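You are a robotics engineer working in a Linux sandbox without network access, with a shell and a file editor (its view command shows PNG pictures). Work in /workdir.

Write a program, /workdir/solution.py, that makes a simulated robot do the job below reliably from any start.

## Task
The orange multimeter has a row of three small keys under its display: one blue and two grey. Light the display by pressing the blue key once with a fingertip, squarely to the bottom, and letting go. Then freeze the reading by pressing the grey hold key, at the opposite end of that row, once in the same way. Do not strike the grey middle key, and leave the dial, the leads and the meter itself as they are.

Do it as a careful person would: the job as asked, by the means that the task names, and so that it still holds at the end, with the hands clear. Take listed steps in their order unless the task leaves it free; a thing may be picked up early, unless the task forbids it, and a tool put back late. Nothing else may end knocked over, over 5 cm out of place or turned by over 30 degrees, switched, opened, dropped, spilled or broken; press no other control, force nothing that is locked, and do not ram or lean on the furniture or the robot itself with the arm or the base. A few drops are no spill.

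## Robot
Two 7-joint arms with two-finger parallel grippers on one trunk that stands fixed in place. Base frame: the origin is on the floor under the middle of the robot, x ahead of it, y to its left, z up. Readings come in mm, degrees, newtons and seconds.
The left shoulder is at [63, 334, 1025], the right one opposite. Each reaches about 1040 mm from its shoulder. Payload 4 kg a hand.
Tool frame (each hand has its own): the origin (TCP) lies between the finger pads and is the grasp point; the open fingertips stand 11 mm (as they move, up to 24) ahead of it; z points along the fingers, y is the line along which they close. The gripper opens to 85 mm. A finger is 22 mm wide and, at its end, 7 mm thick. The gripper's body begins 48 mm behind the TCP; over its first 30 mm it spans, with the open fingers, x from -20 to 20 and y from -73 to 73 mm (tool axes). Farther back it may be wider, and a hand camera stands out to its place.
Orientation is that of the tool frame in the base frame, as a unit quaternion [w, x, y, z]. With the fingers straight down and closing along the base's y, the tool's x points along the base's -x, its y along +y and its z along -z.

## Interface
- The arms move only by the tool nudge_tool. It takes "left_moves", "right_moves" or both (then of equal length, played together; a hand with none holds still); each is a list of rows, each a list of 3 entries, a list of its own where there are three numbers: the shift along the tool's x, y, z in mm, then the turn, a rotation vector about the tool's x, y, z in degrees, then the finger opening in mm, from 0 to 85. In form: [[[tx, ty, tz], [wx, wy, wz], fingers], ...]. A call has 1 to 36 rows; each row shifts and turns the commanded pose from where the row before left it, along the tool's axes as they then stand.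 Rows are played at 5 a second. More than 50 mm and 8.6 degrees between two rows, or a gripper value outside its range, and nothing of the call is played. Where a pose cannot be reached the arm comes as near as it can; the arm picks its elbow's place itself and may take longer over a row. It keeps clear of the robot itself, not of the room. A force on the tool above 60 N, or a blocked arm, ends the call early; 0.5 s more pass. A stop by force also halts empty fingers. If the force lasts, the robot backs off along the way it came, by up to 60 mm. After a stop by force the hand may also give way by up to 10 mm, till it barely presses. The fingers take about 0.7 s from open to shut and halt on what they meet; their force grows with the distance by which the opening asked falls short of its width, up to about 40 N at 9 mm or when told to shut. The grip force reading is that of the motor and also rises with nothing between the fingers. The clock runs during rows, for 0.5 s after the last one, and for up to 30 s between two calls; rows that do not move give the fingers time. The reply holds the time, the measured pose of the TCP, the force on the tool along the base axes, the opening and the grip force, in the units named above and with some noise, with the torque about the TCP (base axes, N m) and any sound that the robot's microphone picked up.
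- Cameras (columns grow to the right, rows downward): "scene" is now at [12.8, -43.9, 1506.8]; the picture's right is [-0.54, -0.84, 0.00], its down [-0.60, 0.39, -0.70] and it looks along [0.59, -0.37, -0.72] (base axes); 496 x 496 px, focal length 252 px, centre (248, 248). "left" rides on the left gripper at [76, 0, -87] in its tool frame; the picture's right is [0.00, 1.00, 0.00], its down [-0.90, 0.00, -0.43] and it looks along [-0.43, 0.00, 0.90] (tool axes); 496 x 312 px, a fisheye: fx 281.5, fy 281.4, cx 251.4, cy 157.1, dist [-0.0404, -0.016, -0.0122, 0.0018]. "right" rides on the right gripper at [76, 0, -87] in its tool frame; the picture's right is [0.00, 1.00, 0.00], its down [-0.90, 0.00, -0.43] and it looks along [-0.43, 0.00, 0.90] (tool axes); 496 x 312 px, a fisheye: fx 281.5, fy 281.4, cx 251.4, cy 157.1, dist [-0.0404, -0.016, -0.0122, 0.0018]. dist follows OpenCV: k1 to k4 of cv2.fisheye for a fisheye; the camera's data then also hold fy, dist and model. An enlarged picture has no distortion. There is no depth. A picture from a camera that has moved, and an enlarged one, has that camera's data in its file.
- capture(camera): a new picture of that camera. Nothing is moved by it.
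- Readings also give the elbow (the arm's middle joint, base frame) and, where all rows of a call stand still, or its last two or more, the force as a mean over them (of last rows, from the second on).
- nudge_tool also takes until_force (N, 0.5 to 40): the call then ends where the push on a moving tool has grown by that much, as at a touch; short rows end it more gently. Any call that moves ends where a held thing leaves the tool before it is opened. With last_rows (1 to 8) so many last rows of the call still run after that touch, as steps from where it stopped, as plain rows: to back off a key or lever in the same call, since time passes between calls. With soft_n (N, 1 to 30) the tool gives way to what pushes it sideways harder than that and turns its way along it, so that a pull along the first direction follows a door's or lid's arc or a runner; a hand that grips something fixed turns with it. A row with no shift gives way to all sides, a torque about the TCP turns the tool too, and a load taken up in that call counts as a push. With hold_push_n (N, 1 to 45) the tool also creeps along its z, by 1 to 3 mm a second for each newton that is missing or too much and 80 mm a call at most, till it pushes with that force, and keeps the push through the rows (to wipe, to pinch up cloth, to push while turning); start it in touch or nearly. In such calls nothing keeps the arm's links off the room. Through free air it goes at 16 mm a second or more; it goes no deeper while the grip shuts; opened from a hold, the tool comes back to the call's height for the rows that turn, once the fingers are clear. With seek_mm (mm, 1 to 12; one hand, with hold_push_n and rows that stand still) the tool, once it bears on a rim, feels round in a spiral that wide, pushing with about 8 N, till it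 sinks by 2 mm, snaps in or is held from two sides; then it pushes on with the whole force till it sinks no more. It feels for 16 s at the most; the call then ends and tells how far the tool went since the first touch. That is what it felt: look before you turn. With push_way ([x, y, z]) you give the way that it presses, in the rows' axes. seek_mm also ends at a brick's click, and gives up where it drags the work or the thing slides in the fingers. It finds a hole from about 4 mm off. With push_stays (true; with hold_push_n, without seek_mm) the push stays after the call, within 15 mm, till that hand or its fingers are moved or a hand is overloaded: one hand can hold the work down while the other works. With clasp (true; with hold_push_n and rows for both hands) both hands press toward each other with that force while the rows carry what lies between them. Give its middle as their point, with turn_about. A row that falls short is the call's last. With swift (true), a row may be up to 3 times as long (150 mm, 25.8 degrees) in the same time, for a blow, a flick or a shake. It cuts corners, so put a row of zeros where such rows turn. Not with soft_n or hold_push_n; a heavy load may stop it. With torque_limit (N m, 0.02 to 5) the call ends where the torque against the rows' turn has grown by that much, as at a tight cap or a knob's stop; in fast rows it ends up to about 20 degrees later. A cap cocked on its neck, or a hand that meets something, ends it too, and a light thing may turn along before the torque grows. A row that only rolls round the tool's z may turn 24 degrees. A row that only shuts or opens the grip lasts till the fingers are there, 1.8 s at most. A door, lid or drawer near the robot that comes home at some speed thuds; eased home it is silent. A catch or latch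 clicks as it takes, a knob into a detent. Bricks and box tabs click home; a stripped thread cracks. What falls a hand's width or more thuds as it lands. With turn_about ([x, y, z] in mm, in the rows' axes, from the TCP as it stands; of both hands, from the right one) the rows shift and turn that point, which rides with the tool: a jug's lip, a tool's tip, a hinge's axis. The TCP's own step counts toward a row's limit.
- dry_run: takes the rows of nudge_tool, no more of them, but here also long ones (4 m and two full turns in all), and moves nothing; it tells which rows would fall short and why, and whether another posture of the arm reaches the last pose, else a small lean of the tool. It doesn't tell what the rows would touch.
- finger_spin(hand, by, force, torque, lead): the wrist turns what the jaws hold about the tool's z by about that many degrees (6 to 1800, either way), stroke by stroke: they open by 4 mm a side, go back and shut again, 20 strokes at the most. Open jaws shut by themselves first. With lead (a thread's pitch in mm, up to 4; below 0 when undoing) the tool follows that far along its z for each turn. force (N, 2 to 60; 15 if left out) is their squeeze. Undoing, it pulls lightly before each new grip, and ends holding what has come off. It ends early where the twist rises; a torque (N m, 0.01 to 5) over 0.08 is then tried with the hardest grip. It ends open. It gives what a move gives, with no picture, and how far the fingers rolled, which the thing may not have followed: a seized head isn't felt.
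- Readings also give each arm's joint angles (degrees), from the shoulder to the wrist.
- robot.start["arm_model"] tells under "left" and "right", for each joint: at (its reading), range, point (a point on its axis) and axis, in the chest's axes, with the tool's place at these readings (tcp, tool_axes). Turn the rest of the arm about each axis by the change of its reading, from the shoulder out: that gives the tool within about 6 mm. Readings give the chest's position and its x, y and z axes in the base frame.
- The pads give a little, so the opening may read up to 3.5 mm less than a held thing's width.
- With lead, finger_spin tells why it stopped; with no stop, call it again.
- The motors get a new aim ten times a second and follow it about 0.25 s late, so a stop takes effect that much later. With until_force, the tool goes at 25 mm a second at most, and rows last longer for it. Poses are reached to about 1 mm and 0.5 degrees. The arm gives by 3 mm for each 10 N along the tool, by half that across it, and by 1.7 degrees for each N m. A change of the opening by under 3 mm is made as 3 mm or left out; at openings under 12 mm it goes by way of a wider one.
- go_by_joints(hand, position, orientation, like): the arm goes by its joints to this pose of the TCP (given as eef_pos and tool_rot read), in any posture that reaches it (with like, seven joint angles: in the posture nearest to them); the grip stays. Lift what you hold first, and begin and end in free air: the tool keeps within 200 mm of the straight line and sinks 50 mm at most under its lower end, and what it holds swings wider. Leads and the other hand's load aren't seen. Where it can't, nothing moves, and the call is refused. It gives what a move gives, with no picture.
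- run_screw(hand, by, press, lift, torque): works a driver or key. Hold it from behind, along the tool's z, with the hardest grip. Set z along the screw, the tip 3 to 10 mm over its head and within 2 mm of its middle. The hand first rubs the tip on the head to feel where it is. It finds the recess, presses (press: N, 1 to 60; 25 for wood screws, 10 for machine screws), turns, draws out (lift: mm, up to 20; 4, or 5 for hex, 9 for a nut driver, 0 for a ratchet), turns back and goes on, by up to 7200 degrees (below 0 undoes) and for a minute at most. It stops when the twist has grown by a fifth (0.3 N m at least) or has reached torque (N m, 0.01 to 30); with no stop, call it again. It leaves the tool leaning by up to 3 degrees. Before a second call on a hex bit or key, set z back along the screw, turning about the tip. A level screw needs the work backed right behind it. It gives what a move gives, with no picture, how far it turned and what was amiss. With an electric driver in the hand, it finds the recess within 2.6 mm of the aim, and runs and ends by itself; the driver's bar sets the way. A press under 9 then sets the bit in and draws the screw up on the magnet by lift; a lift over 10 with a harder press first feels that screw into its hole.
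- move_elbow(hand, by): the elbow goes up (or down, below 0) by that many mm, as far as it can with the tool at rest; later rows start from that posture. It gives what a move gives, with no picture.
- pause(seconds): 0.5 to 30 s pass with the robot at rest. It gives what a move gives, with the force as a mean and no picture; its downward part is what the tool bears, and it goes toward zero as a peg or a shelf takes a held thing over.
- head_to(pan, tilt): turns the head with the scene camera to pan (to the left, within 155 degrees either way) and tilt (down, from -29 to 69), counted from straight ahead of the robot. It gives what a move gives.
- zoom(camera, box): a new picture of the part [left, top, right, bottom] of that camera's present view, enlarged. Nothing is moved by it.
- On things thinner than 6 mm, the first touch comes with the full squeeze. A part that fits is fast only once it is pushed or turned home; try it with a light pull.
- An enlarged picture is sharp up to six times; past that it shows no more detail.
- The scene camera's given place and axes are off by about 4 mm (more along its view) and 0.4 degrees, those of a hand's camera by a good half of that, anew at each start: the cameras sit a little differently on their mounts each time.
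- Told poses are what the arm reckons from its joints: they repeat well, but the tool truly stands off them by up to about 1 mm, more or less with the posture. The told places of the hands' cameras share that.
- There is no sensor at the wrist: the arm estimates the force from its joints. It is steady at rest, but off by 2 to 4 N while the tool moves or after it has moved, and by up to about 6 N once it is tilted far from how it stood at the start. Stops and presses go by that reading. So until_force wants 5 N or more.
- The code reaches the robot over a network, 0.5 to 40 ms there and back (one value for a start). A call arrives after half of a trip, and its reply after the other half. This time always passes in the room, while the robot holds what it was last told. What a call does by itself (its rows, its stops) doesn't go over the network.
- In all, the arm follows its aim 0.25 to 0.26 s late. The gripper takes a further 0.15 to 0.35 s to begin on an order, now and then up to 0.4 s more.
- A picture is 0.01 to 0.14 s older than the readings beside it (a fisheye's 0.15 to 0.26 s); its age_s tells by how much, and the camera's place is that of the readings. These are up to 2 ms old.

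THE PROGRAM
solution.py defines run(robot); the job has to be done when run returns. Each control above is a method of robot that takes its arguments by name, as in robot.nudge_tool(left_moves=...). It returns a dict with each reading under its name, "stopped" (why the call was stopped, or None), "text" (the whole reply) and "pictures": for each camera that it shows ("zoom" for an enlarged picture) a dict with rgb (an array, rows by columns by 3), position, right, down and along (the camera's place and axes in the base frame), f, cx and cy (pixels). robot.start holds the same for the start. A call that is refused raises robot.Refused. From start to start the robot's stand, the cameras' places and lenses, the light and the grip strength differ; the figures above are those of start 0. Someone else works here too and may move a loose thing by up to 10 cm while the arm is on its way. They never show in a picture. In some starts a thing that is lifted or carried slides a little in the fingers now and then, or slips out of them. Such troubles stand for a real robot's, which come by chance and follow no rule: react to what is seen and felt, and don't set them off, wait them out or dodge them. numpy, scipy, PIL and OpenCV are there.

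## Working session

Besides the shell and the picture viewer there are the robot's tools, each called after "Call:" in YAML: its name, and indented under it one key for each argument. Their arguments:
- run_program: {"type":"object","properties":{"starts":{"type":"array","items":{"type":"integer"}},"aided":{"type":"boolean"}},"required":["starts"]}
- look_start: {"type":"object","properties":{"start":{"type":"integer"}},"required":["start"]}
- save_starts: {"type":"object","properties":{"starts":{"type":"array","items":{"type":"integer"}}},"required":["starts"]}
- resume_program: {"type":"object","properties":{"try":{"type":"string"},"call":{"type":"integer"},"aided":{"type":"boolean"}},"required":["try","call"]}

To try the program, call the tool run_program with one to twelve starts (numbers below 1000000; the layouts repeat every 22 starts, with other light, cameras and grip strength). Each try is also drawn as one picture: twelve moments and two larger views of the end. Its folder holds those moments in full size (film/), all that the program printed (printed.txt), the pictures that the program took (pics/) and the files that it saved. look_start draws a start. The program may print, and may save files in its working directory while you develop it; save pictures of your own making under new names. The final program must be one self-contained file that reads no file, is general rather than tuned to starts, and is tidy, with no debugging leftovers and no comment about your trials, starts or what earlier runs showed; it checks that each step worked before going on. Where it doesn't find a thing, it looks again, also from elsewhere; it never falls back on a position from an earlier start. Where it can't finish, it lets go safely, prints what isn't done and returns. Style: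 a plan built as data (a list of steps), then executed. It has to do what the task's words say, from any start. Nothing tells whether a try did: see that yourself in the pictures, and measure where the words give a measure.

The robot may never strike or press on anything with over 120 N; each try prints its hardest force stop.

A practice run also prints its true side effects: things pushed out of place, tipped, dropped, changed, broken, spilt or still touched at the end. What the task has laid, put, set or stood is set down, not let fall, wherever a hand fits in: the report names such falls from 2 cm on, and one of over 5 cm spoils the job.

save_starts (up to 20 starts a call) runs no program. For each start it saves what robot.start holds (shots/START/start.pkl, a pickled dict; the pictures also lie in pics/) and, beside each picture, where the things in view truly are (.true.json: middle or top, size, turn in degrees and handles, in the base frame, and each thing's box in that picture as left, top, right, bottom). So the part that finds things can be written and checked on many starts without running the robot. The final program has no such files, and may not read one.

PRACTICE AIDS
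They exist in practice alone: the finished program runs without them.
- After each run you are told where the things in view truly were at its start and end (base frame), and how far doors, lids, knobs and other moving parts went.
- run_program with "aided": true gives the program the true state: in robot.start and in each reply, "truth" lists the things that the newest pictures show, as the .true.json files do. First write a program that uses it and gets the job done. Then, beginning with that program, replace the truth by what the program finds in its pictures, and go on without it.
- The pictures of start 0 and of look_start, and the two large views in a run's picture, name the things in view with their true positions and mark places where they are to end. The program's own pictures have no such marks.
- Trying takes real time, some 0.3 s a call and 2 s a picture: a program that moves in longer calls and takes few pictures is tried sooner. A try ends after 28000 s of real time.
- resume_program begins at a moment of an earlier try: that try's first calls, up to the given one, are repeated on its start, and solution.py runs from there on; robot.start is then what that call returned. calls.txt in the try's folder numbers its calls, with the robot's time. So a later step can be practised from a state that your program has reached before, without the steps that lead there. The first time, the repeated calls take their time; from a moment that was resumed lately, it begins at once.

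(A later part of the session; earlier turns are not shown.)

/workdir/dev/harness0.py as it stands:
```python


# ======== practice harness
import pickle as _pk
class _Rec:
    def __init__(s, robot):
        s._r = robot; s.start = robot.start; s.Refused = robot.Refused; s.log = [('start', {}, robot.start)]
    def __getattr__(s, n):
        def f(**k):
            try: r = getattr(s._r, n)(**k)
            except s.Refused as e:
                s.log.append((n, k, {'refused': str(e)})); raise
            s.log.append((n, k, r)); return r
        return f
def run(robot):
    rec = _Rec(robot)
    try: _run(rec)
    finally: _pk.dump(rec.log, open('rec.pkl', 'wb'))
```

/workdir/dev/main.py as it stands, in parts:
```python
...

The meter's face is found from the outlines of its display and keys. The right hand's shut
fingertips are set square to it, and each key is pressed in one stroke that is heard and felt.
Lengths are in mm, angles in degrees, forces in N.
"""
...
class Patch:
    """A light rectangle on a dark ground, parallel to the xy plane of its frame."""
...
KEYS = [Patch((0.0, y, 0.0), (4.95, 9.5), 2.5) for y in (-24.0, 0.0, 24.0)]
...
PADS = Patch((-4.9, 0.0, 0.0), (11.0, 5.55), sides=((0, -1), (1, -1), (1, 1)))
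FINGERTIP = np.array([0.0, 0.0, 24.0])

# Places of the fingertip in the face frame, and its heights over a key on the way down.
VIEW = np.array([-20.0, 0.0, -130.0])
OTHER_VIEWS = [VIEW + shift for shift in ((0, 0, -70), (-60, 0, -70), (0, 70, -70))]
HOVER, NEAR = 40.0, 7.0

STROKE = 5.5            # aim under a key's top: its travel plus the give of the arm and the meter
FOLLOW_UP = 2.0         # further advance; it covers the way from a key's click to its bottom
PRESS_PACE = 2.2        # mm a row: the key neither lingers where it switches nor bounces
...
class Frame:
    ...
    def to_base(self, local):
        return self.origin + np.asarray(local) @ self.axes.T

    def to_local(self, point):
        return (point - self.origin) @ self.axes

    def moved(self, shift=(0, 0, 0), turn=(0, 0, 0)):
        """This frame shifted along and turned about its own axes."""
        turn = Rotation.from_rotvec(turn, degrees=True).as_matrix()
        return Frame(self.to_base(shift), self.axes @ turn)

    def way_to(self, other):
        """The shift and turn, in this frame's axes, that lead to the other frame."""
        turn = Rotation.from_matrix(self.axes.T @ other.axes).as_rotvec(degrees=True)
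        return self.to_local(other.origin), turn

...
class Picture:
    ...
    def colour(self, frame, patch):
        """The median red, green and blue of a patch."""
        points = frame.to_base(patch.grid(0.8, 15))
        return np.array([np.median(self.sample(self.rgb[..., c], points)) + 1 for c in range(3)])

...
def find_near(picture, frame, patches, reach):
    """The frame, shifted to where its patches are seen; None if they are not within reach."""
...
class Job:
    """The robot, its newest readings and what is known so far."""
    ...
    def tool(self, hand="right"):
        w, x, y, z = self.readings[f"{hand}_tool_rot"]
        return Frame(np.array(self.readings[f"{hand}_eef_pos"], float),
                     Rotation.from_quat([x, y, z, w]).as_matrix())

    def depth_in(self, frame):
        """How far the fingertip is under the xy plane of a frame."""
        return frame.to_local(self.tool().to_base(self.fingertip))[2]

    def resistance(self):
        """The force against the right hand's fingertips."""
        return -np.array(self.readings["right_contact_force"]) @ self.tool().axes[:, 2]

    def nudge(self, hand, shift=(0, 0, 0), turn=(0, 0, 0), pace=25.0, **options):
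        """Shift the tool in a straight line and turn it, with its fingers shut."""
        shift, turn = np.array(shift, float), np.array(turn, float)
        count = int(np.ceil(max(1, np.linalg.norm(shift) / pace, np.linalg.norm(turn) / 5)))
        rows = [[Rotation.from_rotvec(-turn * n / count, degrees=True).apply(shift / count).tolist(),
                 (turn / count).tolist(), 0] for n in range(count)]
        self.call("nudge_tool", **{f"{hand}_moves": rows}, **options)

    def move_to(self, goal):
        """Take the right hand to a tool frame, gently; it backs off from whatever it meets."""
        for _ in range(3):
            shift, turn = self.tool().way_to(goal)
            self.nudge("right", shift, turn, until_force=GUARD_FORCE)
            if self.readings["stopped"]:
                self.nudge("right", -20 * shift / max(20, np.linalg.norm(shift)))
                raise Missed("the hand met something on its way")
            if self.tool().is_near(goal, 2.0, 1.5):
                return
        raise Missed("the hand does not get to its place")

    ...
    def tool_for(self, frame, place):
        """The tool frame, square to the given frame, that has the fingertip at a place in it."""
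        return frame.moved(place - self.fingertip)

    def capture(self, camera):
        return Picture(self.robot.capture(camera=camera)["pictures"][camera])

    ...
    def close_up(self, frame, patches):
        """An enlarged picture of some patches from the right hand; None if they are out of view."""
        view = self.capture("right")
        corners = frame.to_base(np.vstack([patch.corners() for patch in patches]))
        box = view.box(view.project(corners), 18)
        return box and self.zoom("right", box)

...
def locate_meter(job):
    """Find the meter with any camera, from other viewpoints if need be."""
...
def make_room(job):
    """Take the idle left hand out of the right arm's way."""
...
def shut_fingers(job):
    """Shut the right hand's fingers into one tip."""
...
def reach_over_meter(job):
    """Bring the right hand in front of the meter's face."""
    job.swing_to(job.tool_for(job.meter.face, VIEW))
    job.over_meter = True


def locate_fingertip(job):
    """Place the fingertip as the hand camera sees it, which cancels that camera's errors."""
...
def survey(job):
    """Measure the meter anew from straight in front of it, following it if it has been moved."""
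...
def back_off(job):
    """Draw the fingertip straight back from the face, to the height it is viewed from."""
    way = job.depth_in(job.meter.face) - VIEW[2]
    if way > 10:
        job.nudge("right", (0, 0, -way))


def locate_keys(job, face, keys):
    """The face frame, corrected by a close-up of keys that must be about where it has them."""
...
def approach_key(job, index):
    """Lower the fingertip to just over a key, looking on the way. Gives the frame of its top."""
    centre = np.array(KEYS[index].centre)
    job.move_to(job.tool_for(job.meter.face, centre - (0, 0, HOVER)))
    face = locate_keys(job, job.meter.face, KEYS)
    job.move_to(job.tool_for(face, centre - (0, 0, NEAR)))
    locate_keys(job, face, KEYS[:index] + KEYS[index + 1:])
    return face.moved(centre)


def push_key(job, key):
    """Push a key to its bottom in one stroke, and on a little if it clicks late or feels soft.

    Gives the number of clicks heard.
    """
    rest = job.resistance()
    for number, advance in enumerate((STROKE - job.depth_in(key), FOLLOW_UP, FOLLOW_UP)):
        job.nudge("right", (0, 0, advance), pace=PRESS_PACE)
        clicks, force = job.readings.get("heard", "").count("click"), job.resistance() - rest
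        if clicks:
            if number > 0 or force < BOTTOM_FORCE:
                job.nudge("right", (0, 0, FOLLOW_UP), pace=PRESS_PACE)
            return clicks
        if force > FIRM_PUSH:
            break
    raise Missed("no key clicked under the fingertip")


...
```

```bash
cd /workdir && grep -n "rep in\|rep ==" runs/012_start13/solution.py; python3 - <<'E'
import pickle,glob
for f in sorted(glob.glob('runs/017*/rec.pkl')):
    out=pickle.load(open(f,'rb'))[0]; print(f)
    for i in range(0,len(out),6):
        print('  %-7s'%out[i][0],' '.join(f"{o[1]}{o[2]}{o[3]}{'X' if o[4] else ' '}F{o[7]:.0f}" for o in out[i:i+6]))
E
```

```text
617:            for rep in range(7):
625:                if (ca, cb) != (1, 0) or rep == 6:
runs/017_start11/rec.pkl
  flat    101 F6 101 F6 100 F6 100 F6 100 F6 100 F6
  ty4     100 F7 101 F6 100 F6 200XF5 100 F5 100 F6
  edgex   100 F5 100 F6 100 F6 100 F6 100 F5 100 F6
  tx4     100 F5 100 F7 100 F5 100 F6 100XF7 100 F7
  roll20  100 F5 101 F6 100 F7 100 F6 100 F5 100 F5
  corner  100 F4 100 F5 100 F4 100 F5 100 F5 100 F6
  flat    100 F5 100 F7 100 F5 101 F6 100 F5 101 F6
  ty4     100 F5 100 F5 100 F5 200 F5 201 F4 101 F4
  edgex   100 F5 100 F5 100XF5 100 F4 100 F5 100 F4
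  tx4     100 F5 100 F4 100 F4 100 F5 100 F6 100 F3
  roll20  300 F5 200XF5 201 F5 101 F6 200 F3 100 F4
  corner  100 F3 100 F3 100 F4 100 F4 100 F5 100 F5
runs/017_start18/rec.pkl
  flat    100 F6 101 F8 100 F6 100 F7 100 F5 100 F7
  ty4     101 F6 100 F6 100 F6 101 F4 100 F6 200XF6
  edgex   100 F4 101 F3 100 F6 101 F5 100 F6 100 F5
  tx4     100 F6 100 F6 100 F5 100 F7 100 F6 101 F7
  roll20  100XF7 100 F7 101 F7 200 F6 100 F6 100 F6
  corner  101 F5 100 F5 100 F5 101 F5 100 F2 100 F6
  flat    100 F6 100 F5 100 F4 100 F7 100 F5 100 F3
  ty4     101XF4 100 F3 100 F4 100XF5 100 F4 100 F5
  edgex   100 F3 100 F6 100 F4 100 F4 100 F4 100 F6
  tx4     100 F6 100 F4 100 F3 100 F5 100 F2 100 F3
  roll20  100 F5 100 F4 100 F5 100 F5 100 F6 101 F4
  corner  100 F5 100 F5 100 F3 100 F6 100 F3 100 F3
runs/017_start22/rec.pkl
  flat    101 F5 100 F6 100 F4 100 F7 100 F4 100 F5
  ty4     100 F5 111 F4 201XF6 101 F5 100 F4 101 F4
  edgex   101 F8 100 F4 101 F4 100 F5 100 F3 100 F2
  tx4     100 F4 100 F5 100 F4 100 F6 100 F3 100 F4
  roll20  101 F5 101 F5 100 F4 100 F5 110 F4 100 F6
  corner  101 F5 100 F3 100 F5 101 F2 101 F5 000XF4
  flat    100 F5 100XF5 100 F7 100 F6 101 F5 000XF5
  ty4     000XF6 000XF5 000XF8 000XF6 000XF6 000XF4
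  edgex   000XF4 000XF5 000XF7 000XF4 000XF5 000XF4
  tx4     000XF5 000XF5 000XF6 000XF5 000XF8 000XF6
  roll20  000XF5 000XF7 000XF7 000XF6 000XF5 000XF6
  corner  000XF4 000XF1 000XF3 000XF4 000XF0 000XF4
```

View /workdir/runs/017_start22/film.png

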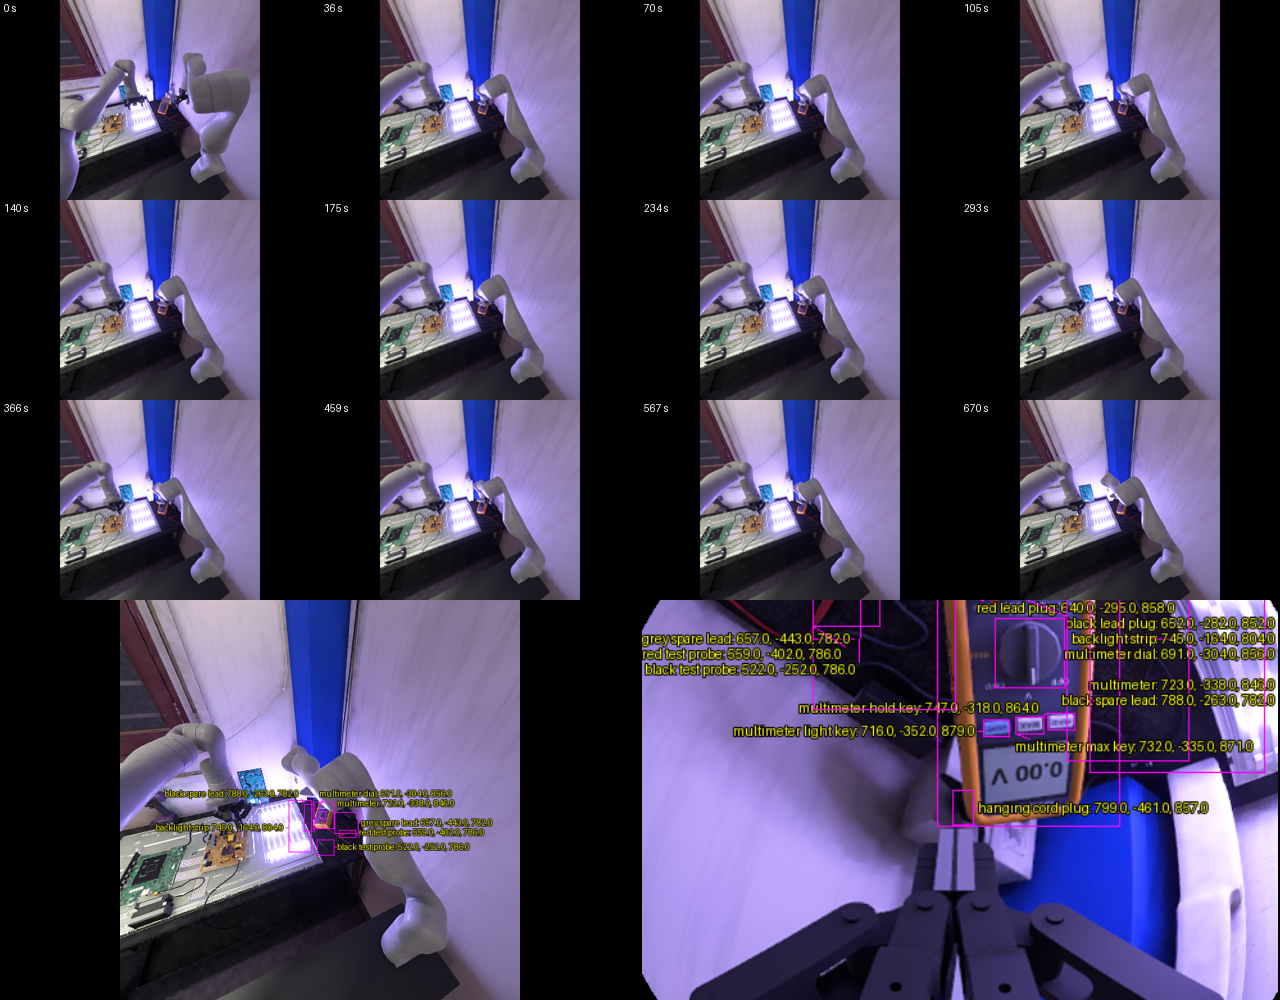

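```bash
cd /workdir && cat > dev/exp7.py <<'E'


# ======== contact geometry statistics with the real stroke
VARIANTS = {
 'flat':   ((0, 0, 0), (0, 0), 5.5, 2.2),
 'edgex':  ((0, -6, 0), (10, 0), 5.5, 2.2),
 'tx4':    ((4, 0, 0), (0, 0), 5.5, 2.2),
 'corner': ((5, -5, 0), (10, 5), 5.5, 2.2),
}
ROUNDS = 6
def _run(robot):
    seed = int(abs(robot.start['left_eef_pos'][0]) * 10 + np.asarray(robot.start['pictures']['scene']['rgb']).sum() % 1000)
    rng = np.random.default_rng(seed)
    job = Job(robot)
    locate_meter(job); make_room(job); shut_fingers(job); reach_over_meter(job); locate_fingertip(job)
    def clicks(): return job.readings.get('heard', '').count('click')
    out = []; t0 = None; lit = False
    survey(job); blue = job.meter.blue
    face = job.meter.face
    job.move_to(job.tool_for(face, np.array((0, 0, -HOVER))))
    def look():
        nonlocal face
        pic = job.close_up(face, KEYS)
        face = find_near(pic, face, KEYS, 6.0) or face
        c = pic.colour(face, Patch((-21., 22., 3.4), (1.5, 6.)))
        return c[1] / c[2]
    t0 = look()
    names = list(VARIANTS)
    for rnd in range(ROUNDS):
        if rnd == 3:
            back_off(job); survey(job); face = job.meter.face
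            job.move_to(job.tool_for(face, np.array((0, 0, -HOVER)))); look()
        for name in rng.permutation(names):
            turn, off, depth, pace = VARIANTS[name]; pair = []
            for index in (blue, 2 - blue):
                key = face.moved(KEYS[index].centre)
                jt = rng.uniform(-.3, .3, 3)
                R = Rotation.from_rotvec(np.add(turn, jt), degrees=True).as_matrix()
                low = max((R @ (x - off[0], y - off[1], 0))[2] for x in (max(-11, off[0] - 5), min(11, off[0] + 5)) for y in (-7, 7))
                goal = key.moved((0, 0, -7 - low), np.add(turn, jt)).moved(-job.fingertip - (*off, 0))
                job.nudge('right', *job.tool().way_to(goal), pace=15)
                down = R.T @ (0, 0, 1.); rest = job.resistance()
                job.nudge('right', down * (depth + 7 - job.tool().way_to(goal)[0] @ -down), pace=pace); ca = clicks(); force = job.resistance() - rest
                job.nudge('right', -24 * down); cb = clicks()
                pair.append([str(name), 'blue' if index == blue else 'hold', ca, cb, None, force, len(out) + len(pair)])
            job.nudge('right', *job.tool().way_to(job.tool_for(face, np.array((0, 0, -HOVER)))))
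            t = look(); state = t > 1.15 * t0; pair[0][4] = bool(state == lit); lit = state
            out += [p + [t / t0] for p in pair]
            del robot.log[1:]
    robot.log[:] = [out]
    back_off(job)
E
cat > dev/rep7.py <<'E'
import pickle,glob,sys,collections,numpy as np
tot=collections.defaultdict(list); odd=[]
for f in sorted(sum([glob.glob(f'runs/{p}*/rec.pkl') for p in sys.argv[1:]],[])):
    out=pickle.load(open(f,'rb'))[0]
    if not isinstance(out,list): print(f,'incomplete'); continue
    for o in out:
        tot[o[0]].append(o)
        if o[2]!=1 or o[4]: odd.append(f"{f.split('start')[1].split('/')[0]}:{o[6]}:{o[0]}:{o[2]}{'X' if o[4] else ''}")
for c,v in sorted(tot.items()):
    for k in ('blue','hold'):
        w=[o for o in v if o[1]==k]
        print(c,k,len(w),dict(collections.Counter(f"{o[2]}/{o[3]}{'X' if o[4] else ''}" for o in w)),f'F {np.mean([o[5] for o in w]):.1f}','first',[o[2] for o in w if o[6]<2])
v=sum(tot.values(),[]); print('tint gap %.2f %.2f'%(max([o[7] for o in v if o[7]<1.15],default=0),min([o[7] for o in v if o[7]>1.15],default=0)))
print(*odd)
E
cat dev/main.py dev/exp7.py dev/harness0.py > solution.py
```

```text
(no output)
```

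Call:
run_program:
  starts: [2013,2316,2821,3023,111,2215,2417,3124]

```text
start 2013: the program ran to its end; ended at 241 s after 237 calls; force stops 0; side effects: none; picture: runs/018_start2013/film.png
truly, at the start (base frame, mm): multimeter light key middle [596.0, -325.0, 881.0], slid to -0.0 (shut 0.0, open 2.0); multimeter hold key middle [629.0, -290.0, 881.0], slid to -0.0 (shut 0.0, open 2.0); multimeter max key middle [612.0, -307.0, 881.0], slid to -0.0 (shut 0.0, open 2.0); red lead plug middle [528.0, -266.0, 843.0], turned -133.0 degrees; red test probe middle [459.0, -351.0, 786.0], turned 95.0 degrees; black test probe middle [422.0, -202.0, 786.0], turned 21.0 degrees; multimeter dial middle [578.0, -275.0, 857.0], turned to 45.0 degrees (shut 0.0, open 135.0); multimeter middle [612.0, -307.0, 853.0], turned -133.0 degrees; red test lead middle [353.0, -385.0, 728.0]; grey spare lead middle [557.0, -393.0, 782.0]; black test lead middle [336.0, -269.0, 689.0]; power board mains plug middle [484.0, 216.0, 824.0], turned -90.0 degrees; backlight strip middle [645.0, -18.0, 804.0], turned -90.0 degrees; backlight strip middle [645.0, 14.0, 804.0], turned -90.0 degrees; backlight strip middle [645.0, 46.0, 804.0], turned -90.0 degrees; lid middle [723.0, -454.0, 1055.0], turned -150.0 degrees
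truly, at the end (base frame, mm): multimeter light key middle [597.0, -324.0, 880.0], slid to -0.0 (shut 0.0, open 2.0); multimeter hold key middle [628.0, -288.0, 880.0], slid to -0.0 (shut 0.0, open 2.0); multimeter max key middle [613.0, -306.0, 880.0], slid to -0.0 (shut 0.0, open 2.0); multimeter dial middle [577.0, -274.0, 856.0], turned to 45.0 degrees (shut 0.0, open 135.0); black lead plug middle [539.0, -253.0, 843.0], turned -131.0 degrees; red lead plug middle [527.0, -266.0, 843.0], turned -131.0 degrees; multimeter middle [612.0, -306.0, 852.0], turned -131.0 degrees; lid middle [723.0, -454.0, 1055.0], turned -150.0 degrees; water bottle middle [723.0, -454.0, 976.0], turned -150.0 degrees; red test probe middle [459.0, -352.0, 786.0], turned 95.0 degrees; grey spare lead middle [557.0, -393.0, 782.0]; black spare lead middle [688.0, -212.0, 782.0]; backlight strip middle [645.0, -114.0, 804.0], turned -90.0 degrees; black test probe middle [422.0, -202.0, 786.0], turned 21.0 degrees; backlight strip middle [645.0, -82.0, 804.0], turned -90.0 degrees; black power adapter middle [604.0, -449.0, 794.0], turned -84.0 degrees
truly, parts that move: multimeter light key slides from 0 (shut) to 2 (open) mm: -0 at the start, -0 to 1.5 on the way, -0 at the end; multimeter hold key slides from 0 (shut) to 2 (open) mm: -0 at the start, -0 to 1.5 on the way, -0 at the end; multimeter max key slides from 0 (shut) to 2 (open) mm: -0 at the start, -0 to -0 on the way, -0 at the end; multimeter dial turns from 0 (shut) to 135 (open) degrees: 45 at the start, 45 to 45 on the way, 45 at the end

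start 2316: the program ran to its end; ended at 252 s after 237 calls; force stops 0; side effects: none; picture: runs/018_start2316/film.png
truly, at the start (base frame, mm): multimeter light key middle [696.0, -375.0, 881.0], slid to -0.0 (shut 0.0, open 2.0); multimeter hold key middle [729.0, -340.0, 881.0], slid to -0.0 (shut 0.0, open 2.0); multimeter max key middle [712.0, -357.0, 881.0], slid to -0.0 (shut 0.0, open 2.0); red test probe middle [559.0, -402.0, 786.0], turned 95.0 degrees; red test lead middle [453.0, -435.0, 728.0]; red lead plug middle [628.0, -316.0, 843.0], turned -133.0 degrees; black test probe middle [521.0, -252.0, 786.0], turned 21.0 degrees; multimeter dial middle [678.0, -325.0, 857.0], turned to 45.0 degrees (shut 0.0, open 135.0); grey spare lead middle [657.0, -443.0, 782.0]; multimeter middle [712.0, -358.0, 853.0], turned -133.0 degrees; black test lead middle [436.0, -319.0, 689.0]; power board mains plug middle [584.0, 166.0, 824.0], turned -90.0 degrees; black power adapter middle [704.0, -500.0, 794.0], turned -84.0 degrees; lid middle [823.0, -504.0, 1055.0], turned -150.0 degrees; water bottle middle [823.0, -504.0, 976.0], turned -150.0 degrees; hanging cord plug middle [799.0, -461.0, 857.0], turned 180.0 degrees
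truly, at the end (base frame, mm): multimeter light key middle [697.0, -374.0, 880.0], slid to -0.0 (shut 0.0, open 2.0); multimeter hold key middle [729.0, -338.0, 880.0], slid to -0.0 (shut 0.0, open 2.0); multimeter max key middle [713.0, -356.0, 880.0], slid to -0.0 (shut 0.0, open 2.0); multimeter dial middle [677.0, -324.0, 856.0], turned to 45.0 degrees (shut 0.0, open 135.0); black lead plug middle [639.0, -302.0, 843.0], turned -132.0 degrees; red lead plug middle [627.0, -316.0, 843.0], turned -132.0 degrees; multimeter middle [713.0, -356.0, 853.0], turned -132.0 degrees; lid middle [823.0, -504.0, 1055.0], turned -150.0 degrees; water bottle middle [823.0, -504.0, 976.0], turned -150.0 degrees; black spare lead middle [788.0, -263.0, 782.0]; red test probe middle [559.0, -402.0, 786.0], turned 95.0 degrees; grey spare lead middle [657.0, -443.0, 782.0]; backlight strip middle [745.0, -164.0, 804.0], turned -90.0 degrees; black test probe middle [521.0, -252.0, 786.0], turned 21.0 degrees; backlight strip middle [745.0, -132.0, 804.0], turned -90.0 degrees; black power adapter middle [704.0, -500.0, 794.0], turned -84.0 degrees
truly, parts that move: multimeter light key slides from 0 (shut) to 2 (open) mm: -0 at the start, -0 to 1.5 on the way, -0 at the end; multimeter hold key slides from 0 (shut) to 2 (open) mm: -0 at the start, -0 to 1.5 on the way, -0 at the end; multimeter max key slides from 0 (shut) to 2 (open) mm: -0 at the start, -0 to -0 on the way, -0 at the end; multimeter dial turns from 0 (shut) to 135 (open) degrees: 45 at the start, 45 to 45 on the way, 45 at the end; multimeter tilt stand turns from 0 (shut) to 45 (open) degrees: -0 at the start, -0 to -0 on the way, -0 at the end

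start 2821: the program ran to its end; ended at 237 s after 237 calls; force stops 0; side effects: none; picture: runs/018_start2821/film.png
truly, at the start (base frame, mm): multimeter light key middle [646.0, -325.0, 881.0], slid to -0.0 (shut 0.0, open 2.0); multimeter hold key middle [679.0, -290.0, 881.0], slid to -0.0 (shut 0.0, open 2.0); multimeter max key middle [662.0, -307.0, 881.0], slid to -0.0 (shut 0.0, open 2.0); backlight strip middle [695.0, -18.0, 804.0], turned -90.0 degrees; backlight strip middle [695.0, -50.0, 804.0], turned -90.0 degrees; backlight strip middle [695.0, -82.0, 804.0], turned -90.0 degrees; backlight strip middle [695.0, 14.0, 804.0], turned -90.0 degrees; black lead plug middle [591.0, -253.0, 843.0], turned -133.0 degrees; backlight strip middle [695.0, 46.0, 804.0], turned -90.0 degrees; backlight strip middle [695.0, -114.0, 804.0], turned -90.0 degrees; red lead plug middle [578.0, -266.0, 843.0], turned -133.0 degrees; multimeter dial middle [628.0, -275.0, 857.0], turned to 45.0 degrees (shut 0.0, open 135.0); backlight strip middle [695.0, 78.0, 804.0], turned -90.0 degrees; black test probe middle [472.0, -202.0, 786.0], turned 21.0 degrees; red test probe middle [509.0, -351.0, 786.0], turned 95.0 degrees; power board mains plug middle [534.0, 216.0, 824.0], turned -90.0 degrees
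truly, at the end (base frame, mm): multimeter light key middle [646.0, -324.0, 880.0], slid to -0.0 (shut 0.0, open 2.0); multimeter hold key middle [678.0, -288.0, 880.0], slid to -0.0 (shut 0.0, open 2.0); multimeter max key middle [662.0, -306.0, 880.0], slid to -0.0 (shut 0.0, open 2.0); multimeter dial middle [627.0, -274.0, 856.0], turned to 45.0 degrees (shut 0.0, open 135.0); black lead plug middle [589.0, -253.0, 843.0], turned -132.0 degrees; red lead plug middle [577.0, -266.0, 843.0], turned -132.0 degrees; multimeter middle [662.0, -306.0, 852.0], turned -132.0 degrees; lid middle [773.0, -454.0, 1055.0], turned -150.0 degrees; water bottle middle [773.0, -454.0, 976.0], turned -150.0 degrees; power board mains plug middle [534.0, 216.0, 824.0], turned -90.0 degrees; black spare lead middle [738.0, -212.0, 782.0]; grey spare lead middle [607.0, -393.0, 782.0]; red test probe middle [509.0, -352.0, 786.0], turned 95.0 degrees; backlight strip middle [695.0, -114.0, 804.0], turned -90.0 degrees; black test probe middle [472.0, -202.0, 786.0], turned 21.0 degrees; backlight strip middle [695.0, -82.0, 804.0], turned -90.0 degrees
truly, parts that move: multimeter light key slides from 0 (shut) to 2 (open) mm: -0 at the start, -0 to 1.5 on the way, -0 at the end; multimeter hold key slides from 0 (shut) to 2 (open) mm: -0 at the start, -0 to 1.5 on the way, -0 at the end; multimeter max key slides from 0 (shut) to 2 (open) mm: -0 at the start, -0 to -0 on the way, -0 at the end; multimeter dial turns from 0 (shut) to 135 (open) degrees: 45 at the start, 45 to 45 on the way, 45 at the end

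start 3023: the program ran to its end; ended at 248 s after 237 calls; force stops 0; side effects: none; picture: runs/018_start3023/film.png
truly, at the start (base frame, mm): multimeter light key middle [596.0, -325.0, 881.0], slid to -0.0 (shut 0.0, open 2.0); multimeter hold key middle [629.0, -290.0, 881.0], slid to -0.0 (shut 0.0, open 2.0); multimeter max key middle [612.0, -307.0, 881.0], slid to -0.0 (shut 0.0, open 2.0); red test probe middle [459.0, -352.0, 786.0], turned 95.0 degrees; red lead plug middle [528.0, -266.0, 843.0], turned -133.0 degrees; power board mains plug middle [484.0, 216.0, 824.0], turned -90.0 degrees; black test probe middle [421.0, -202.0, 786.0], turned 21.0 degrees; multimeter dial middle [578.0, -275.0, 857.0], turned to 45.0 degrees (shut 0.0, open 135.0); red test lead middle [353.0, -385.0, 728.0]; backlight strip middle [645.0, 46.0, 804.0], turned -90.0 degrees; backlight strip middle [645.0, 14.0, 804.0], turned -90.0 degrees; backlight strip middle [645.0, 78.0, 804.0], turned -90.0 degrees; backlight strip middle [645.0, -18.0, 804.0], turned -90.0 degrees; multimeter middle [612.0, -308.0, 853.0], turned -133.0 degrees; backlight strip middle [645.0, -50.0, 804.0], turned -90.0 degrees; backlight strip middle [645.0, -82.0, 804.0], turned -90.0 degrees
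truly, at the end (base frame, mm): multimeter light key middle [597.0, -324.0, 880.0], slid to -0.0 (shut 0.0, open 2.0); multimeter hold key middle [629.0, -288.0, 880.0], slid to -0.0 (shut 0.0, open 2.0); multimeter max key middle [613.0, -306.0, 880.0], slid to -0.0 (shut 0.0, open 2.0); multimeter dial middle [577.0, -274.0, 856.0], turned to 45.0 degrees (shut 0.0, open 135.0); black lead plug middle [539.0, -252.0, 843.0], turned -132.0 degrees; red lead plug middle [527.0, -266.0, 843.0], turned -132.0 degrees; multimeter middle [612.0, -306.0, 852.0], turned -132.0 degrees; lid middle [723.0, -454.0, 1055.0], turned -150.0 degrees; water bottle middle [723.0, -454.0, 976.0], turned -150.0 degrees; black spare lead middle [688.0, -213.0, 782.0]; red test probe middle [459.0, -352.0, 786.0], turned 95.0 degrees; grey spare lead middle [557.0, -393.0, 782.0]; backlight strip middle [645.0, -114.0, 804.0], turned -90.0 degrees; black test probe middle [421.0, -202.0, 786.0], turned 21.0 degrees; backlight strip middle [645.0, -82.0, 804.0], turned -90.0 degrees; black power adapter middle [604.0, -450.0, 794.0], turned -84.0 degrees
truly, parts that move: multimeter light key slides from 0 (shut) to 2 (open) mm: -0 at the start, -0 to 1.5 on the way, -0 at the end; multimeter hold key slides from 0 (shut) to 2 (open) mm: -0 at the start, -0 to 1.5 on the way, -0 at the end; multimeter max key slides from 0 (shut) to 2 (open) mm: -0 at the start, -0 to -0 on the way, -0 at the end; multimeter dial turns from 0 (shut) to 135 (open) degrees: 45 at the start, 45 to 45 on the way, 45 at the end

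start 111: the program ran to its end; ended at 236 s after 237 calls; force stops 0; side effects: none; picture: runs/018_start111/film.png
truly, at the start (base frame, mm): multimeter light key middle [596.0, -325.0, 881.0], slid to -0.0 (shut 0.0, open 2.0); multimeter hold key middle [629.0, -290.0, 881.0], slid to -0.0 (shut 0.0, open 2.0); multimeter max key middle [612.0, -307.0, 881.0], slid to -0.0 (shut 0.0, open 2.0); red test probe middle [459.0, -352.0, 786.0], turned 95.0 degrees; red lead plug middle [528.0, -266.0, 843.0], turned -133.0 degrees; black test probe middle [421.0, -202.0, 786.0], turned 21.0 degrees; red test lead middle [353.0, -385.0, 728.0]; multimeter dial middle [578.0, -275.0, 857.0], turned to 45.0 degrees (shut 0.0, open 135.0); power board mains plug middle [484.0, 216.0, 824.0], turned -90.0 degrees; backlight strip middle [645.0, -18.0, 804.0], turned -90.0 degrees; backlight strip middle [645.0, 14.0, 804.0], turned -90.0 degrees; backlight strip middle [645.0, 46.0, 804.0], turned -90.0 degrees; backlight strip middle [645.0, -50.0, 804.0], turned -90.0 degrees; backlight strip middle [645.0, 78.0, 804.0], turned -90.0 degrees; backlight strip middle [645.0, -82.0, 804.0], turned -90.0 degrees; multimeter middle [612.0, -308.0, 853.0], turned -133.0 degrees
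truly, at the end (base frame, mm): multimeter light key middle [598.0, -322.0, 879.0], slid to -0.0 (shut 0.0, open 2.0); multimeter hold key middle [630.0, -286.0, 879.0], slid to -0.0 (shut 0.0, open 2.0); multimeter max key middle [614.0, -304.0, 879.0], slid to -0.0 (shut 0.0, open 2.0); multimeter dial middle [579.0, -272.0, 856.0], turned to 45.0 degrees (shut 0.0, open 135.0); black lead plug middle [541.0, -249.0, 843.0], turned -133.0 degrees; red lead plug middle [529.0, -262.0, 843.0], turned -133.0 degrees; multimeter middle [614.0, -304.0, 852.0], turned -133.0 degrees; lid middle [723.0, -454.0, 1055.0], turned -150.0 degrees; water bottle middle [723.0, -454.0, 976.0], turned -150.0 degrees; black spare lead middle [688.0, -213.0, 782.0]; backlight strip middle [645.0, -114.0, 804.0], turned -90.0 degrees; grey spare lead middle [557.0, -393.0, 782.0]; red test probe middle [459.0, -352.0, 786.0], turned 95.0 degrees; black test probe middle [421.0, -202.0, 786.0], turned 21.0 degrees; backlight strip middle [645.0, -82.0, 804.0], turned -90.0 degrees; black power adapter middle [604.0, -450.0, 794.0], turned -84.0 degrees
truly, parts that move: multimeter light key slides from 0 (shut) to 2 (open) mm: -0 at the start, -0 to 1.5 on the way, -0 at the end; multimeter hold key slides from 0 (shut) to 2 (open) mm: -0 at the start, -0 to 1.5 on the way, -0 at the end; multimeter max key slides from 0 (shut) to 2 (open) mm: -0 at the start, -0 to -0 on the way, -0 at the end; multimeter dial turns from 0 (shut) to 135 (open) degrees: 45 at the start, 45 to 45 on the way, 45 at the end

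start 2215: the program ran to its end; ended at 235 s after 243 calls; force stops 0; side effects: none; picture: runs/018_start2215/film.png
truly, at the start (base frame, mm): multimeter light key middle [646.0, -325.0, 881.0], slid to -0.0 (shut 0.0, open 2.0); multimeter hold key middle [679.0, -290.0, 881.0], slid to -0.0 (shut 0.0, open 2.0); multimeter max key middle [662.0, -307.0, 881.0], slid to -0.0 (shut 0.0, open 2.0); power board mains plug middle [534.0, 216.0, 824.0], turned -90.0 degrees; black test probe middle [471.0, -202.0, 786.0], turned 21.0 degrees; multimeter dial middle [628.0, -275.0, 857.0], turned to 45.0 degrees (shut 0.0, open 135.0); red test probe middle [509.0, -352.0, 786.0], turned 95.0 degrees; backlight strip middle [695.0, 46.0, 804.0], turned -90.0 degrees; backlight strip middle [695.0, -18.0, 804.0], turned -90.0 degrees; backlight strip middle [695.0, 14.0, 804.0], turned -90.0 degrees; backlight strip middle [695.0, 78.0, 804.0], turned -90.0 degrees; backlight strip middle [695.0, -50.0, 804.0], turned -90.0 degrees; backlight strip middle [695.0, -82.0, 804.0], turned -90.0 degrees; multimeter middle [662.0, -308.0, 853.0], turned -133.0 degrees; backlight strip middle [695.0, -114.0, 804.0], turned -90.0 degrees; red test lead middle [403.0, -385.0, 728.0]
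truly, at the end (base frame, mm): multimeter light key middle [647.0, -324.0, 879.0], slid to -0.0 (shut 0.0, open 2.0); multimeter hold key middle [678.0, -288.0, 879.0], slid to -0.0 (shut 0.0, open 2.0); multimeter max key middle [662.0, -306.0, 879.0], slid to -0.0 (shut 0.0, open 2.0); multimeter dial middle [627.0, -274.0, 856.0], turned to 45.0 degrees (shut 0.0, open 135.0); black lead plug middle [589.0, -253.0, 843.0], turned -131.0 degrees; red lead plug middle [577.0, -266.0, 843.0], turned -131.0 degrees; multimeter middle [662.0, -306.0, 852.0], turned -131.0 degrees; water bottle middle [773.0, -454.0, 976.0], turned -150.0 degrees; black spare lead middle [738.0, -213.0, 782.0]; red test probe middle [509.0, -352.0, 786.0], turned 95.0 degrees; grey spare lead middle [607.0, -393.0, 782.0]; backlight strip middle [695.0, -114.0, 804.0], turned -90.0 degrees; black test probe middle [471.0, -202.0, 786.0], turned 21.0 degrees; power board mains plug middle [534.0, 216.0, 824.0], turned -90.0 degrees; backlight strip middle [695.0, -82.0, 804.0], turned -90.0 degrees; black power adapter middle [654.0, -450.0, 794.0], turned -84.0 degrees
truly, parts that move: multimeter light key slides from 0 (shut) to 2 (open) mm: -0 at the start, -0 to 1.5 on the way, -0 at the end; multimeter hold key slides from 0 (shut) to 2 (open) mm: -0 at the start, -0 to 1.5 on the way, -0 at the end; multimeter max key slides from 0 (shut) to 2 (open) mm: -0 at the start, -0 to -0 on the way, -0 at the end; multimeter dial turns from 0 (shut) to 135 (open) degrees: 45 at the start, 45 to 45 on the way, 45 at the end; multimeter tilt stand turns from 0 (shut) to 45 (open) degrees: -0 at the start, -0 to -0 on the way, -0 at the end

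start 2417: the program ran to its end; ended at 244 s after 239 calls; force stops 0; side effects: none; picture: runs/018_start2417/film.png
truly, at the start (base frame, mm): multimeter light key middle [646.0, -325.0, 881.0], slid to -0.0 (shut 0.0, open 2.0); multimeter hold key middle [679.0, -290.0, 881.0], slid to -0.0 (shut 0.0, open 2.0); multimeter max key middle [662.0, -307.0, 881.0], slid to -0.0 (shut 0.0, open 2.0); red lead plug middle [578.0, -266.0, 843.0], turned -133.0 degrees; multimeter dial middle [628.0, -275.0, 857.0], turned to 45.0 degrees (shut 0.0, open 135.0); black lead plug middle [591.0, -253.0, 843.0], turned -133.0 degrees; red test probe middle [509.0, -352.0, 786.0], turned 95.0 degrees; lid middle [773.0, -454.0, 1055.0], turned -150.0 degrees; multimeter middle [662.0, -308.0, 853.0], turned -133.0 degrees; black test probe middle [471.0, -202.0, 786.0], turned 21.0 degrees; water bottle middle [773.0, -454.0, 976.0], turned -150.0 degrees; grey spare lead middle [607.0, -393.0, 782.0]; power board mains plug middle [534.0, 216.0, 824.0], turned -90.0 degrees; black power adapter middle [654.0, -450.0, 794.0], turned -84.0 degrees; red test lead middle [403.0, -385.0, 728.0]; hanging cord plug middle [749.0, -411.0, 857.0], turned 180.0 degrees
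truly, at the end (base frame, mm): multimeter light key middle [647.0, -324.0, 880.0], slid to -0.0 (shut 0.0, open 2.0); multimeter hold key middle [679.0, -288.0, 880.0], slid to -0.0 (shut 0.0, open 2.0); multimeter max key middle [663.0, -306.0, 880.0], slid to -0.0 (shut 0.0, open 2.0); multimeter dial middle [627.0, -274.0, 856.0], turned to 45.0 degrees (shut 0.0, open 135.0); black lead plug middle [589.0, -253.0, 843.0], turned -132.0 degrees; red lead plug middle [577.0, -266.0, 843.0], turned -132.0 degrees; multimeter middle [662.0, -306.0, 852.0], turned -132.0 degrees; lid middle [773.0, -454.0, 1055.0], turned -150.0 degrees; water bottle middle [773.0, -454.0, 976.0], turned -150.0 degrees; red test probe middle [509.0, -352.0, 786.0], turned 95.0 degrees; grey spare lead middle [607.0, -393.0, 782.0]; black spare lead middle [738.0, -213.0, 782.0]; backlight strip middle [695.0, -114.0, 804.0], turned -90.0 degrees; black test probe middle [471.0, -202.0, 786.0], turned 21.0 degrees; backlight strip middle [695.0, -82.0, 804.0], turned -90.0 degrees; black power adapter middle [654.0, -450.0, 794.0], turned -84.0 degrees
truly, parts that move: multimeter light key slides from 0 (shut) to 2 (open) mm: -0 at the start, -0 to 1.5 on the way, -0 at the end; multimeter hold key slides from 0 (shut) to 2 (open) mm: -0 at the start, -0 to 1.5 on the way, -0 at the end; multimeter max key slides from 0 (shut) to 2 (open) mm: -0 at the start, -0 to -0 on the way, -0 at the end; multimeter dial turns from 0 (shut) to 135 (open) degrees: 45 at the start, 45 to 45 on the way, 45 at the end; multimeter tilt stand turns from 0 (shut) to 45 (open) degrees: -0 at the start, -0 to -0 on the way, -0 at the end

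start 3124: the program ran to its end; ended at 243 s after 240 calls; force stops 0; side effects: none; picture: runs/018_start3124/film.png
truly, at the start (base frame, mm): multimeter light key middle [696.0, -375.0, 881.0], slid to -0.0 (shut 0.0, open 2.0); multimeter hold key middle [729.0, -340.0, 881.0], slid to -0.0 (shut 0.0, open 2.0); multimeter max key middle [712.0, -357.0, 881.0], slid to -0.0 (shut 0.0, open 2.0); red test probe middle [559.0, -401.0, 786.0], turned 95.0 degrees; power board mains plug middle [584.0, 166.0, 824.0], turned -90.0 degrees; red lead plug middle [628.0, -316.0, 843.0], turned -133.0 degrees; backlight strip middle [745.0, -68.0, 804.0], turned -90.0 degrees; backlight strip middle [745.0, -36.0, 804.0], turned -90.0 degrees; backlight strip middle [745.0, -4.0, 804.0], turned -90.0 degrees; black lead plug middle [641.0, -303.0, 843.0], turned -133.0 degrees; backlight strip middle [745.0, -100.0, 804.0], turned -90.0 degrees; red test lead middle [453.0, -435.0, 728.0]; black test probe middle [522.0, -252.0, 786.0], turned 21.0 degrees; multimeter dial middle [678.0, -325.0, 857.0], turned to 45.0 degrees (shut 0.0, open 135.0); backlight strip middle [745.0, -132.0, 804.0], turned -90.0 degrees; backlight strip middle [745.0, 28.0, 804.0], turned -90.0 degrees
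truly, at the end (base frame, mm): multimeter light key middle [697.0, -374.0, 880.0], slid to -0.0 (shut 0.0, open 2.0); multimeter hold key middle [728.0, -338.0, 880.0], slid to -0.0 (shut 0.0, open 2.0); multimeter max key middle [713.0, -356.0, 880.0], slid to -0.0 (shut 0.0, open 2.0); multimeter dial middle [677.0, -324.0, 856.0], turned to 45.0 degrees (shut 0.0, open 135.0); black lead plug middle [639.0, -303.0, 843.0], turned -132.0 degrees; red lead plug middle [627.0, -316.0, 843.0], turned -132.0 degrees; multimeter middle [712.0, -356.0, 852.0], turned -132.0 degrees; power board mains plug middle [584.0, 166.0, 824.0], turned -90.0 degrees; lid middle [823.0, -504.0, 1055.0], turned -150.0 degrees; water bottle middle [823.0, -504.0, 976.0], turned -150.0 degrees; red test probe middle [559.0, -402.0, 786.0], turned 95.0 degrees; black spare lead middle [788.0, -262.0, 782.0]; grey spare lead middle [657.0, -443.0, 782.0]; backlight strip middle [745.0, -164.0, 804.0], turned -90.0 degrees; black test probe middle [522.0, -252.0, 786.0], turned 21.0 degrees; backlight strip middle [745.0, -132.0, 804.0], turned -90.0 degrees
truly, parts that move: multimeter light key slides from 0 (shut) to 2 (open) mm: -0 at the start, -0 to 1.5 on the way, -0 at the end; multimeter hold key slides from 0 (shut) to 2 (open) mm: -0 at the start, -0 to 1.5 on the way, -0 at the end; multimeter max key slides from 0 (shut) to 2 (open) mm: -0 at the start, -0 to -0 on the way, -0 at the end; multimeter dial turns from 0 (shut) to 135 (open) degrees: 45 at the start, 45 to 45 on the way, 45 at the end; multimeter tilt stand turns from 0 (shut) to 45 (open) degrees: -0 at the start, -0 to -0 on the way, -0 at the end
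```

```bash
cd /workdir && cp dev/main.py solution.py; python3 dev/rep7.py 018
```

```text
corner blue 48 {'1/0': 47, '1/1': 1} F 4.0 first [1, 1]
corner hold 48 {'1/0': 48} F 3.4 first [1, 1]
edgex blue 48 {'1/0': 48} F 4.0 first [1, 1]
edgex hold 48 {'1/0': 47, '2/0': 1} F 3.3 first [1, 1]
flat blue 48 {'1/0': 45, '1/0X': 2, '2/0X': 1} F 4.3 first [1, 1, 1]
flat hold 48 {'1/0': 44, '2/0': 4} F 3.8 first [1, 1, 1]
tx4 blue 48 {'1/0': 48} F 3.9 first [1]
tx4 hold 48 {'1/0': 46, '2/0': 1, '1/1': 1} F 3.5 first [1]
tint gap 1.01 1.48
111:10:flat:1X 111:20:flat:2X 111:37:flat:2 111:45:flat:2 2013:23:flat:2 2013:25:tx4:2 2013:46:flat:1X 2215:39:flat:2 2316:31:edgex:2
```

```bash
cd /workdir && python3 - <<'E'
s=open('dev/main.py').read()
def rep(a,b):
    global s
    assert s.count(a)==1,a
    s=s.replace(a,b)
rep('''The meter's face is found from the outlines of its display and keys. The right hand's shut
fingertips are set square to it, and each key is pressed in one stroke that is heard and felt.
''','''The meter's face is found from the outlines of its display and keys. Each key is pressed with the
right hand's shut fingertips, in one stroke square to that face that is heard and felt.
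''')
rep('''FINGERTIP = np.array([0.0, 0.0, 24.0])
''','''FINGERTIP = np.array([0.0, 0.0, 24.0])
FINGER_END = Patch((0.0, 0.0, 0.0), (11.0, 7.0))

# The hand leans a little, so that the fingertip bears on a key at one spot and cannot chatter.
# This spot lies just inside a corner of the finger end.
LEAN = np.array([5.0, -5.0, 0.0])
SPOT = np.array([10.0, 5.0, 0.0])
''')
rep('''        """How far the fingertip is under the xy plane of a frame."""
        return frame.to_local(self.tool().to_base(self.fingertip))[2]
''','''        """How far the fingertip's lowest corner is under the xy plane of a frame."""
        corners = self.tool().to_base(self.fingertip + FINGER_END.corners())
        return frame.to_local(corners)[:, 2].max()
''')
rep('''    def move_to(self, goal):
''','''    def advance(self, frame, way, **options):
        """Shift the right hand along the z of a frame."""
        self.nudge("right", way * frame.axes[:, 2] @ self.tool().axes, **options)

    def move_to(self, goal):
''')
rep('''    def capture(self, camera):
''','''    def tool_over(self, face, key, height):
        """The leaning tool frame at a height over an end key, its bulk away from the middle key."""
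        inward = -np.sign(key.centre[1])
        over = face.moved(np.add(key.centre, (0, 0, -height)), LEAN * (inward, 1, 1))
        return over.moved(-self.fingertip - SPOT * (1, inward, 1))

    def capture(self, camera):
''')
rep('''        job.nudge("right", (0, 0, -way))
''','''        job.advance(job.meter.face, -way)
''')
rep('''    centre = np.array(KEYS[index].centre)
    job.move_to(job.tool_for(job.meter.face, centre - (0, 0, HOVER)))
    face = locate_keys(job, job.meter.face, KEYS)
    job.move_to(job.tool_for(face, centre - (0, 0, NEAR)))
    locate_keys(job, face, KEYS[:index] + KEYS[index + 1:])
    return face.moved(centre)
''','''    key = KEYS[index]
    job.move_to(job.tool_over(job.meter.face, key, HOVER))
    face = locate_keys(job, job.meter.face, KEYS)
    job.move_to(job.tool_over(face, key, NEAR))
    locate_keys(job, face, KEYS[:index] + KEYS[index + 1:])
    return face.moved(key.centre)
''')
rep('''    for number, advance in enumerate((STROKE - job.depth_in(key), FOLLOW_UP, FOLLOW_UP)):
        job.nudge("right", (0, 0, advance), pace=PRESS_PACE)
''','''    for number, way in enumerate((STROKE - job.depth_in(key), FOLLOW_UP, FOLLOW_UP)):
        job.advance(key, way, pace=PRESS_PACE)
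''')
rep('''                job.nudge("right", (0, 0, FOLLOW_UP), pace=PRESS_PACE)
''','''                job.advance(key, FOLLOW_UP, pace=PRESS_PACE)
''')
rep("STROKE = 5.5  ","STROKE = 6.0  ")
open('dev/main.py','w').write(s)
E
cat > dev/exp8.py <<'E'


# ======== statistics of the real press
VARIANTS = {'s5.5': (5.5, 5), 's6': (6.0, 5), 's8': (8.0, 5), 's8lean8': (8.0, 8)}
ROUNDS = 7
def _run(robot):
    global STROKE, LEAN
    seed = int(abs(robot.start['left_eef_pos'][0]) * 10 + np.asarray(robot.start['pictures']['scene']['rgb']).sum() % 1000)
    rng = np.random.default_rng(seed)
    job = Job(robot)
    locate_meter(job); make_room(job); shut_fingers(job); reach_over_meter(job); locate_fingertip(job)
    def truth(r, n):
        return ([t for t in r.get('truth', []) if t['name'] == 'multimeter ' + n] or [None])[0]
    out = []; lit = False
    survey(job); blue = job.meter.blue
    face = job.meter.face
    job.move_to(job.tool_for(face, np.array((0, 0, -HOVER))))
    def look():
        nonlocal face
        pic = job.close_up(face, KEYS)
        face = find_near(pic, face, KEYS, 6.0) or face
        c = pic.colour(face, Patch((-21., 22., 3.4), (1.5, 6.)))
        return c[1] / c[2]
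    t0 = look()
    for rnd in range(ROUNDS):
        if rnd in (2, 4, 6):
            back_off(job); survey(job); face = job.meter.face
            job.move_to(job.tool_for(face, np.array((0, 0, -HOVER)))); look()
        for name in rng.permutation(list(VARIANTS)):
            STROKE, lean = VARIANTS[name]; pair = []
            for index, label in ((blue, 'light key'), (2 - blue, 'hold key')):
                LEAN = np.array([lean, -lean, 0]) + rng.uniform(-.3, .3, 3)
                key = face.moved(KEYS[index].centre)
                job.nudge('right', *job.tool().way_to(job.tool_over(face, KEYS[index], NEAR)), pace=15)
                n0 = len(robot.log); rest = job.resistance(); t = truth(job.readings, label)
                off = t and job.tool().to_local(np.array(t['handles'][0]))
                try: push_key(job, key)
                except Missed as e: print(e)
                calls = [r for _, _, r in robot.log[n0:]]
                ca = sum(r.get('heard', '').count('click') for r in calls); force = job.resistance() - rest
                now = [(truth(r, label) or {}).get('now') for r in calls]
                job.advance(key, -24); cb = job.readings.get('heard', '').count('click')
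                pair.append([str(name), 'blue' if index == blue else 'hold', ca, cb, None, force, len(out) + len(pair), now, off])
            job.nudge('right', *job.tool().way_to(job.tool_for(face, np.array((0, 0, -HOVER)))))
            t = look(); state = t > 1.15 * t0; pair[0][4] = bool(state == lit); lit = state
            out += [p[:7] + [t / t0] + p[7:] for p in pair]
            del robot.log[1:]
    robot.log[:] = [out]
    back_off(job)
E
cat >> dev/rep7.py <<'E'
if len(v[0])>8:
    for c,w in sorted(tot.items()): print(c,dict(collections.Counter(str(o[8]) for o in w)))
    for k in ('blue','hold'):
        a=np.array([o[9] for o in v if o[1]==k and o[9] is not None])
        if len(a): print(k,'true key in tool frame',a.mean(0).round(1),a.min(0).round(1),a.max(0).round(1))
E
cat dev/main.py dev/exp8.py dev/harness0.py > solution.py; python3 -c "import ast;ast.parse(open('solution.py').read())"
```

```text
(no output)
```

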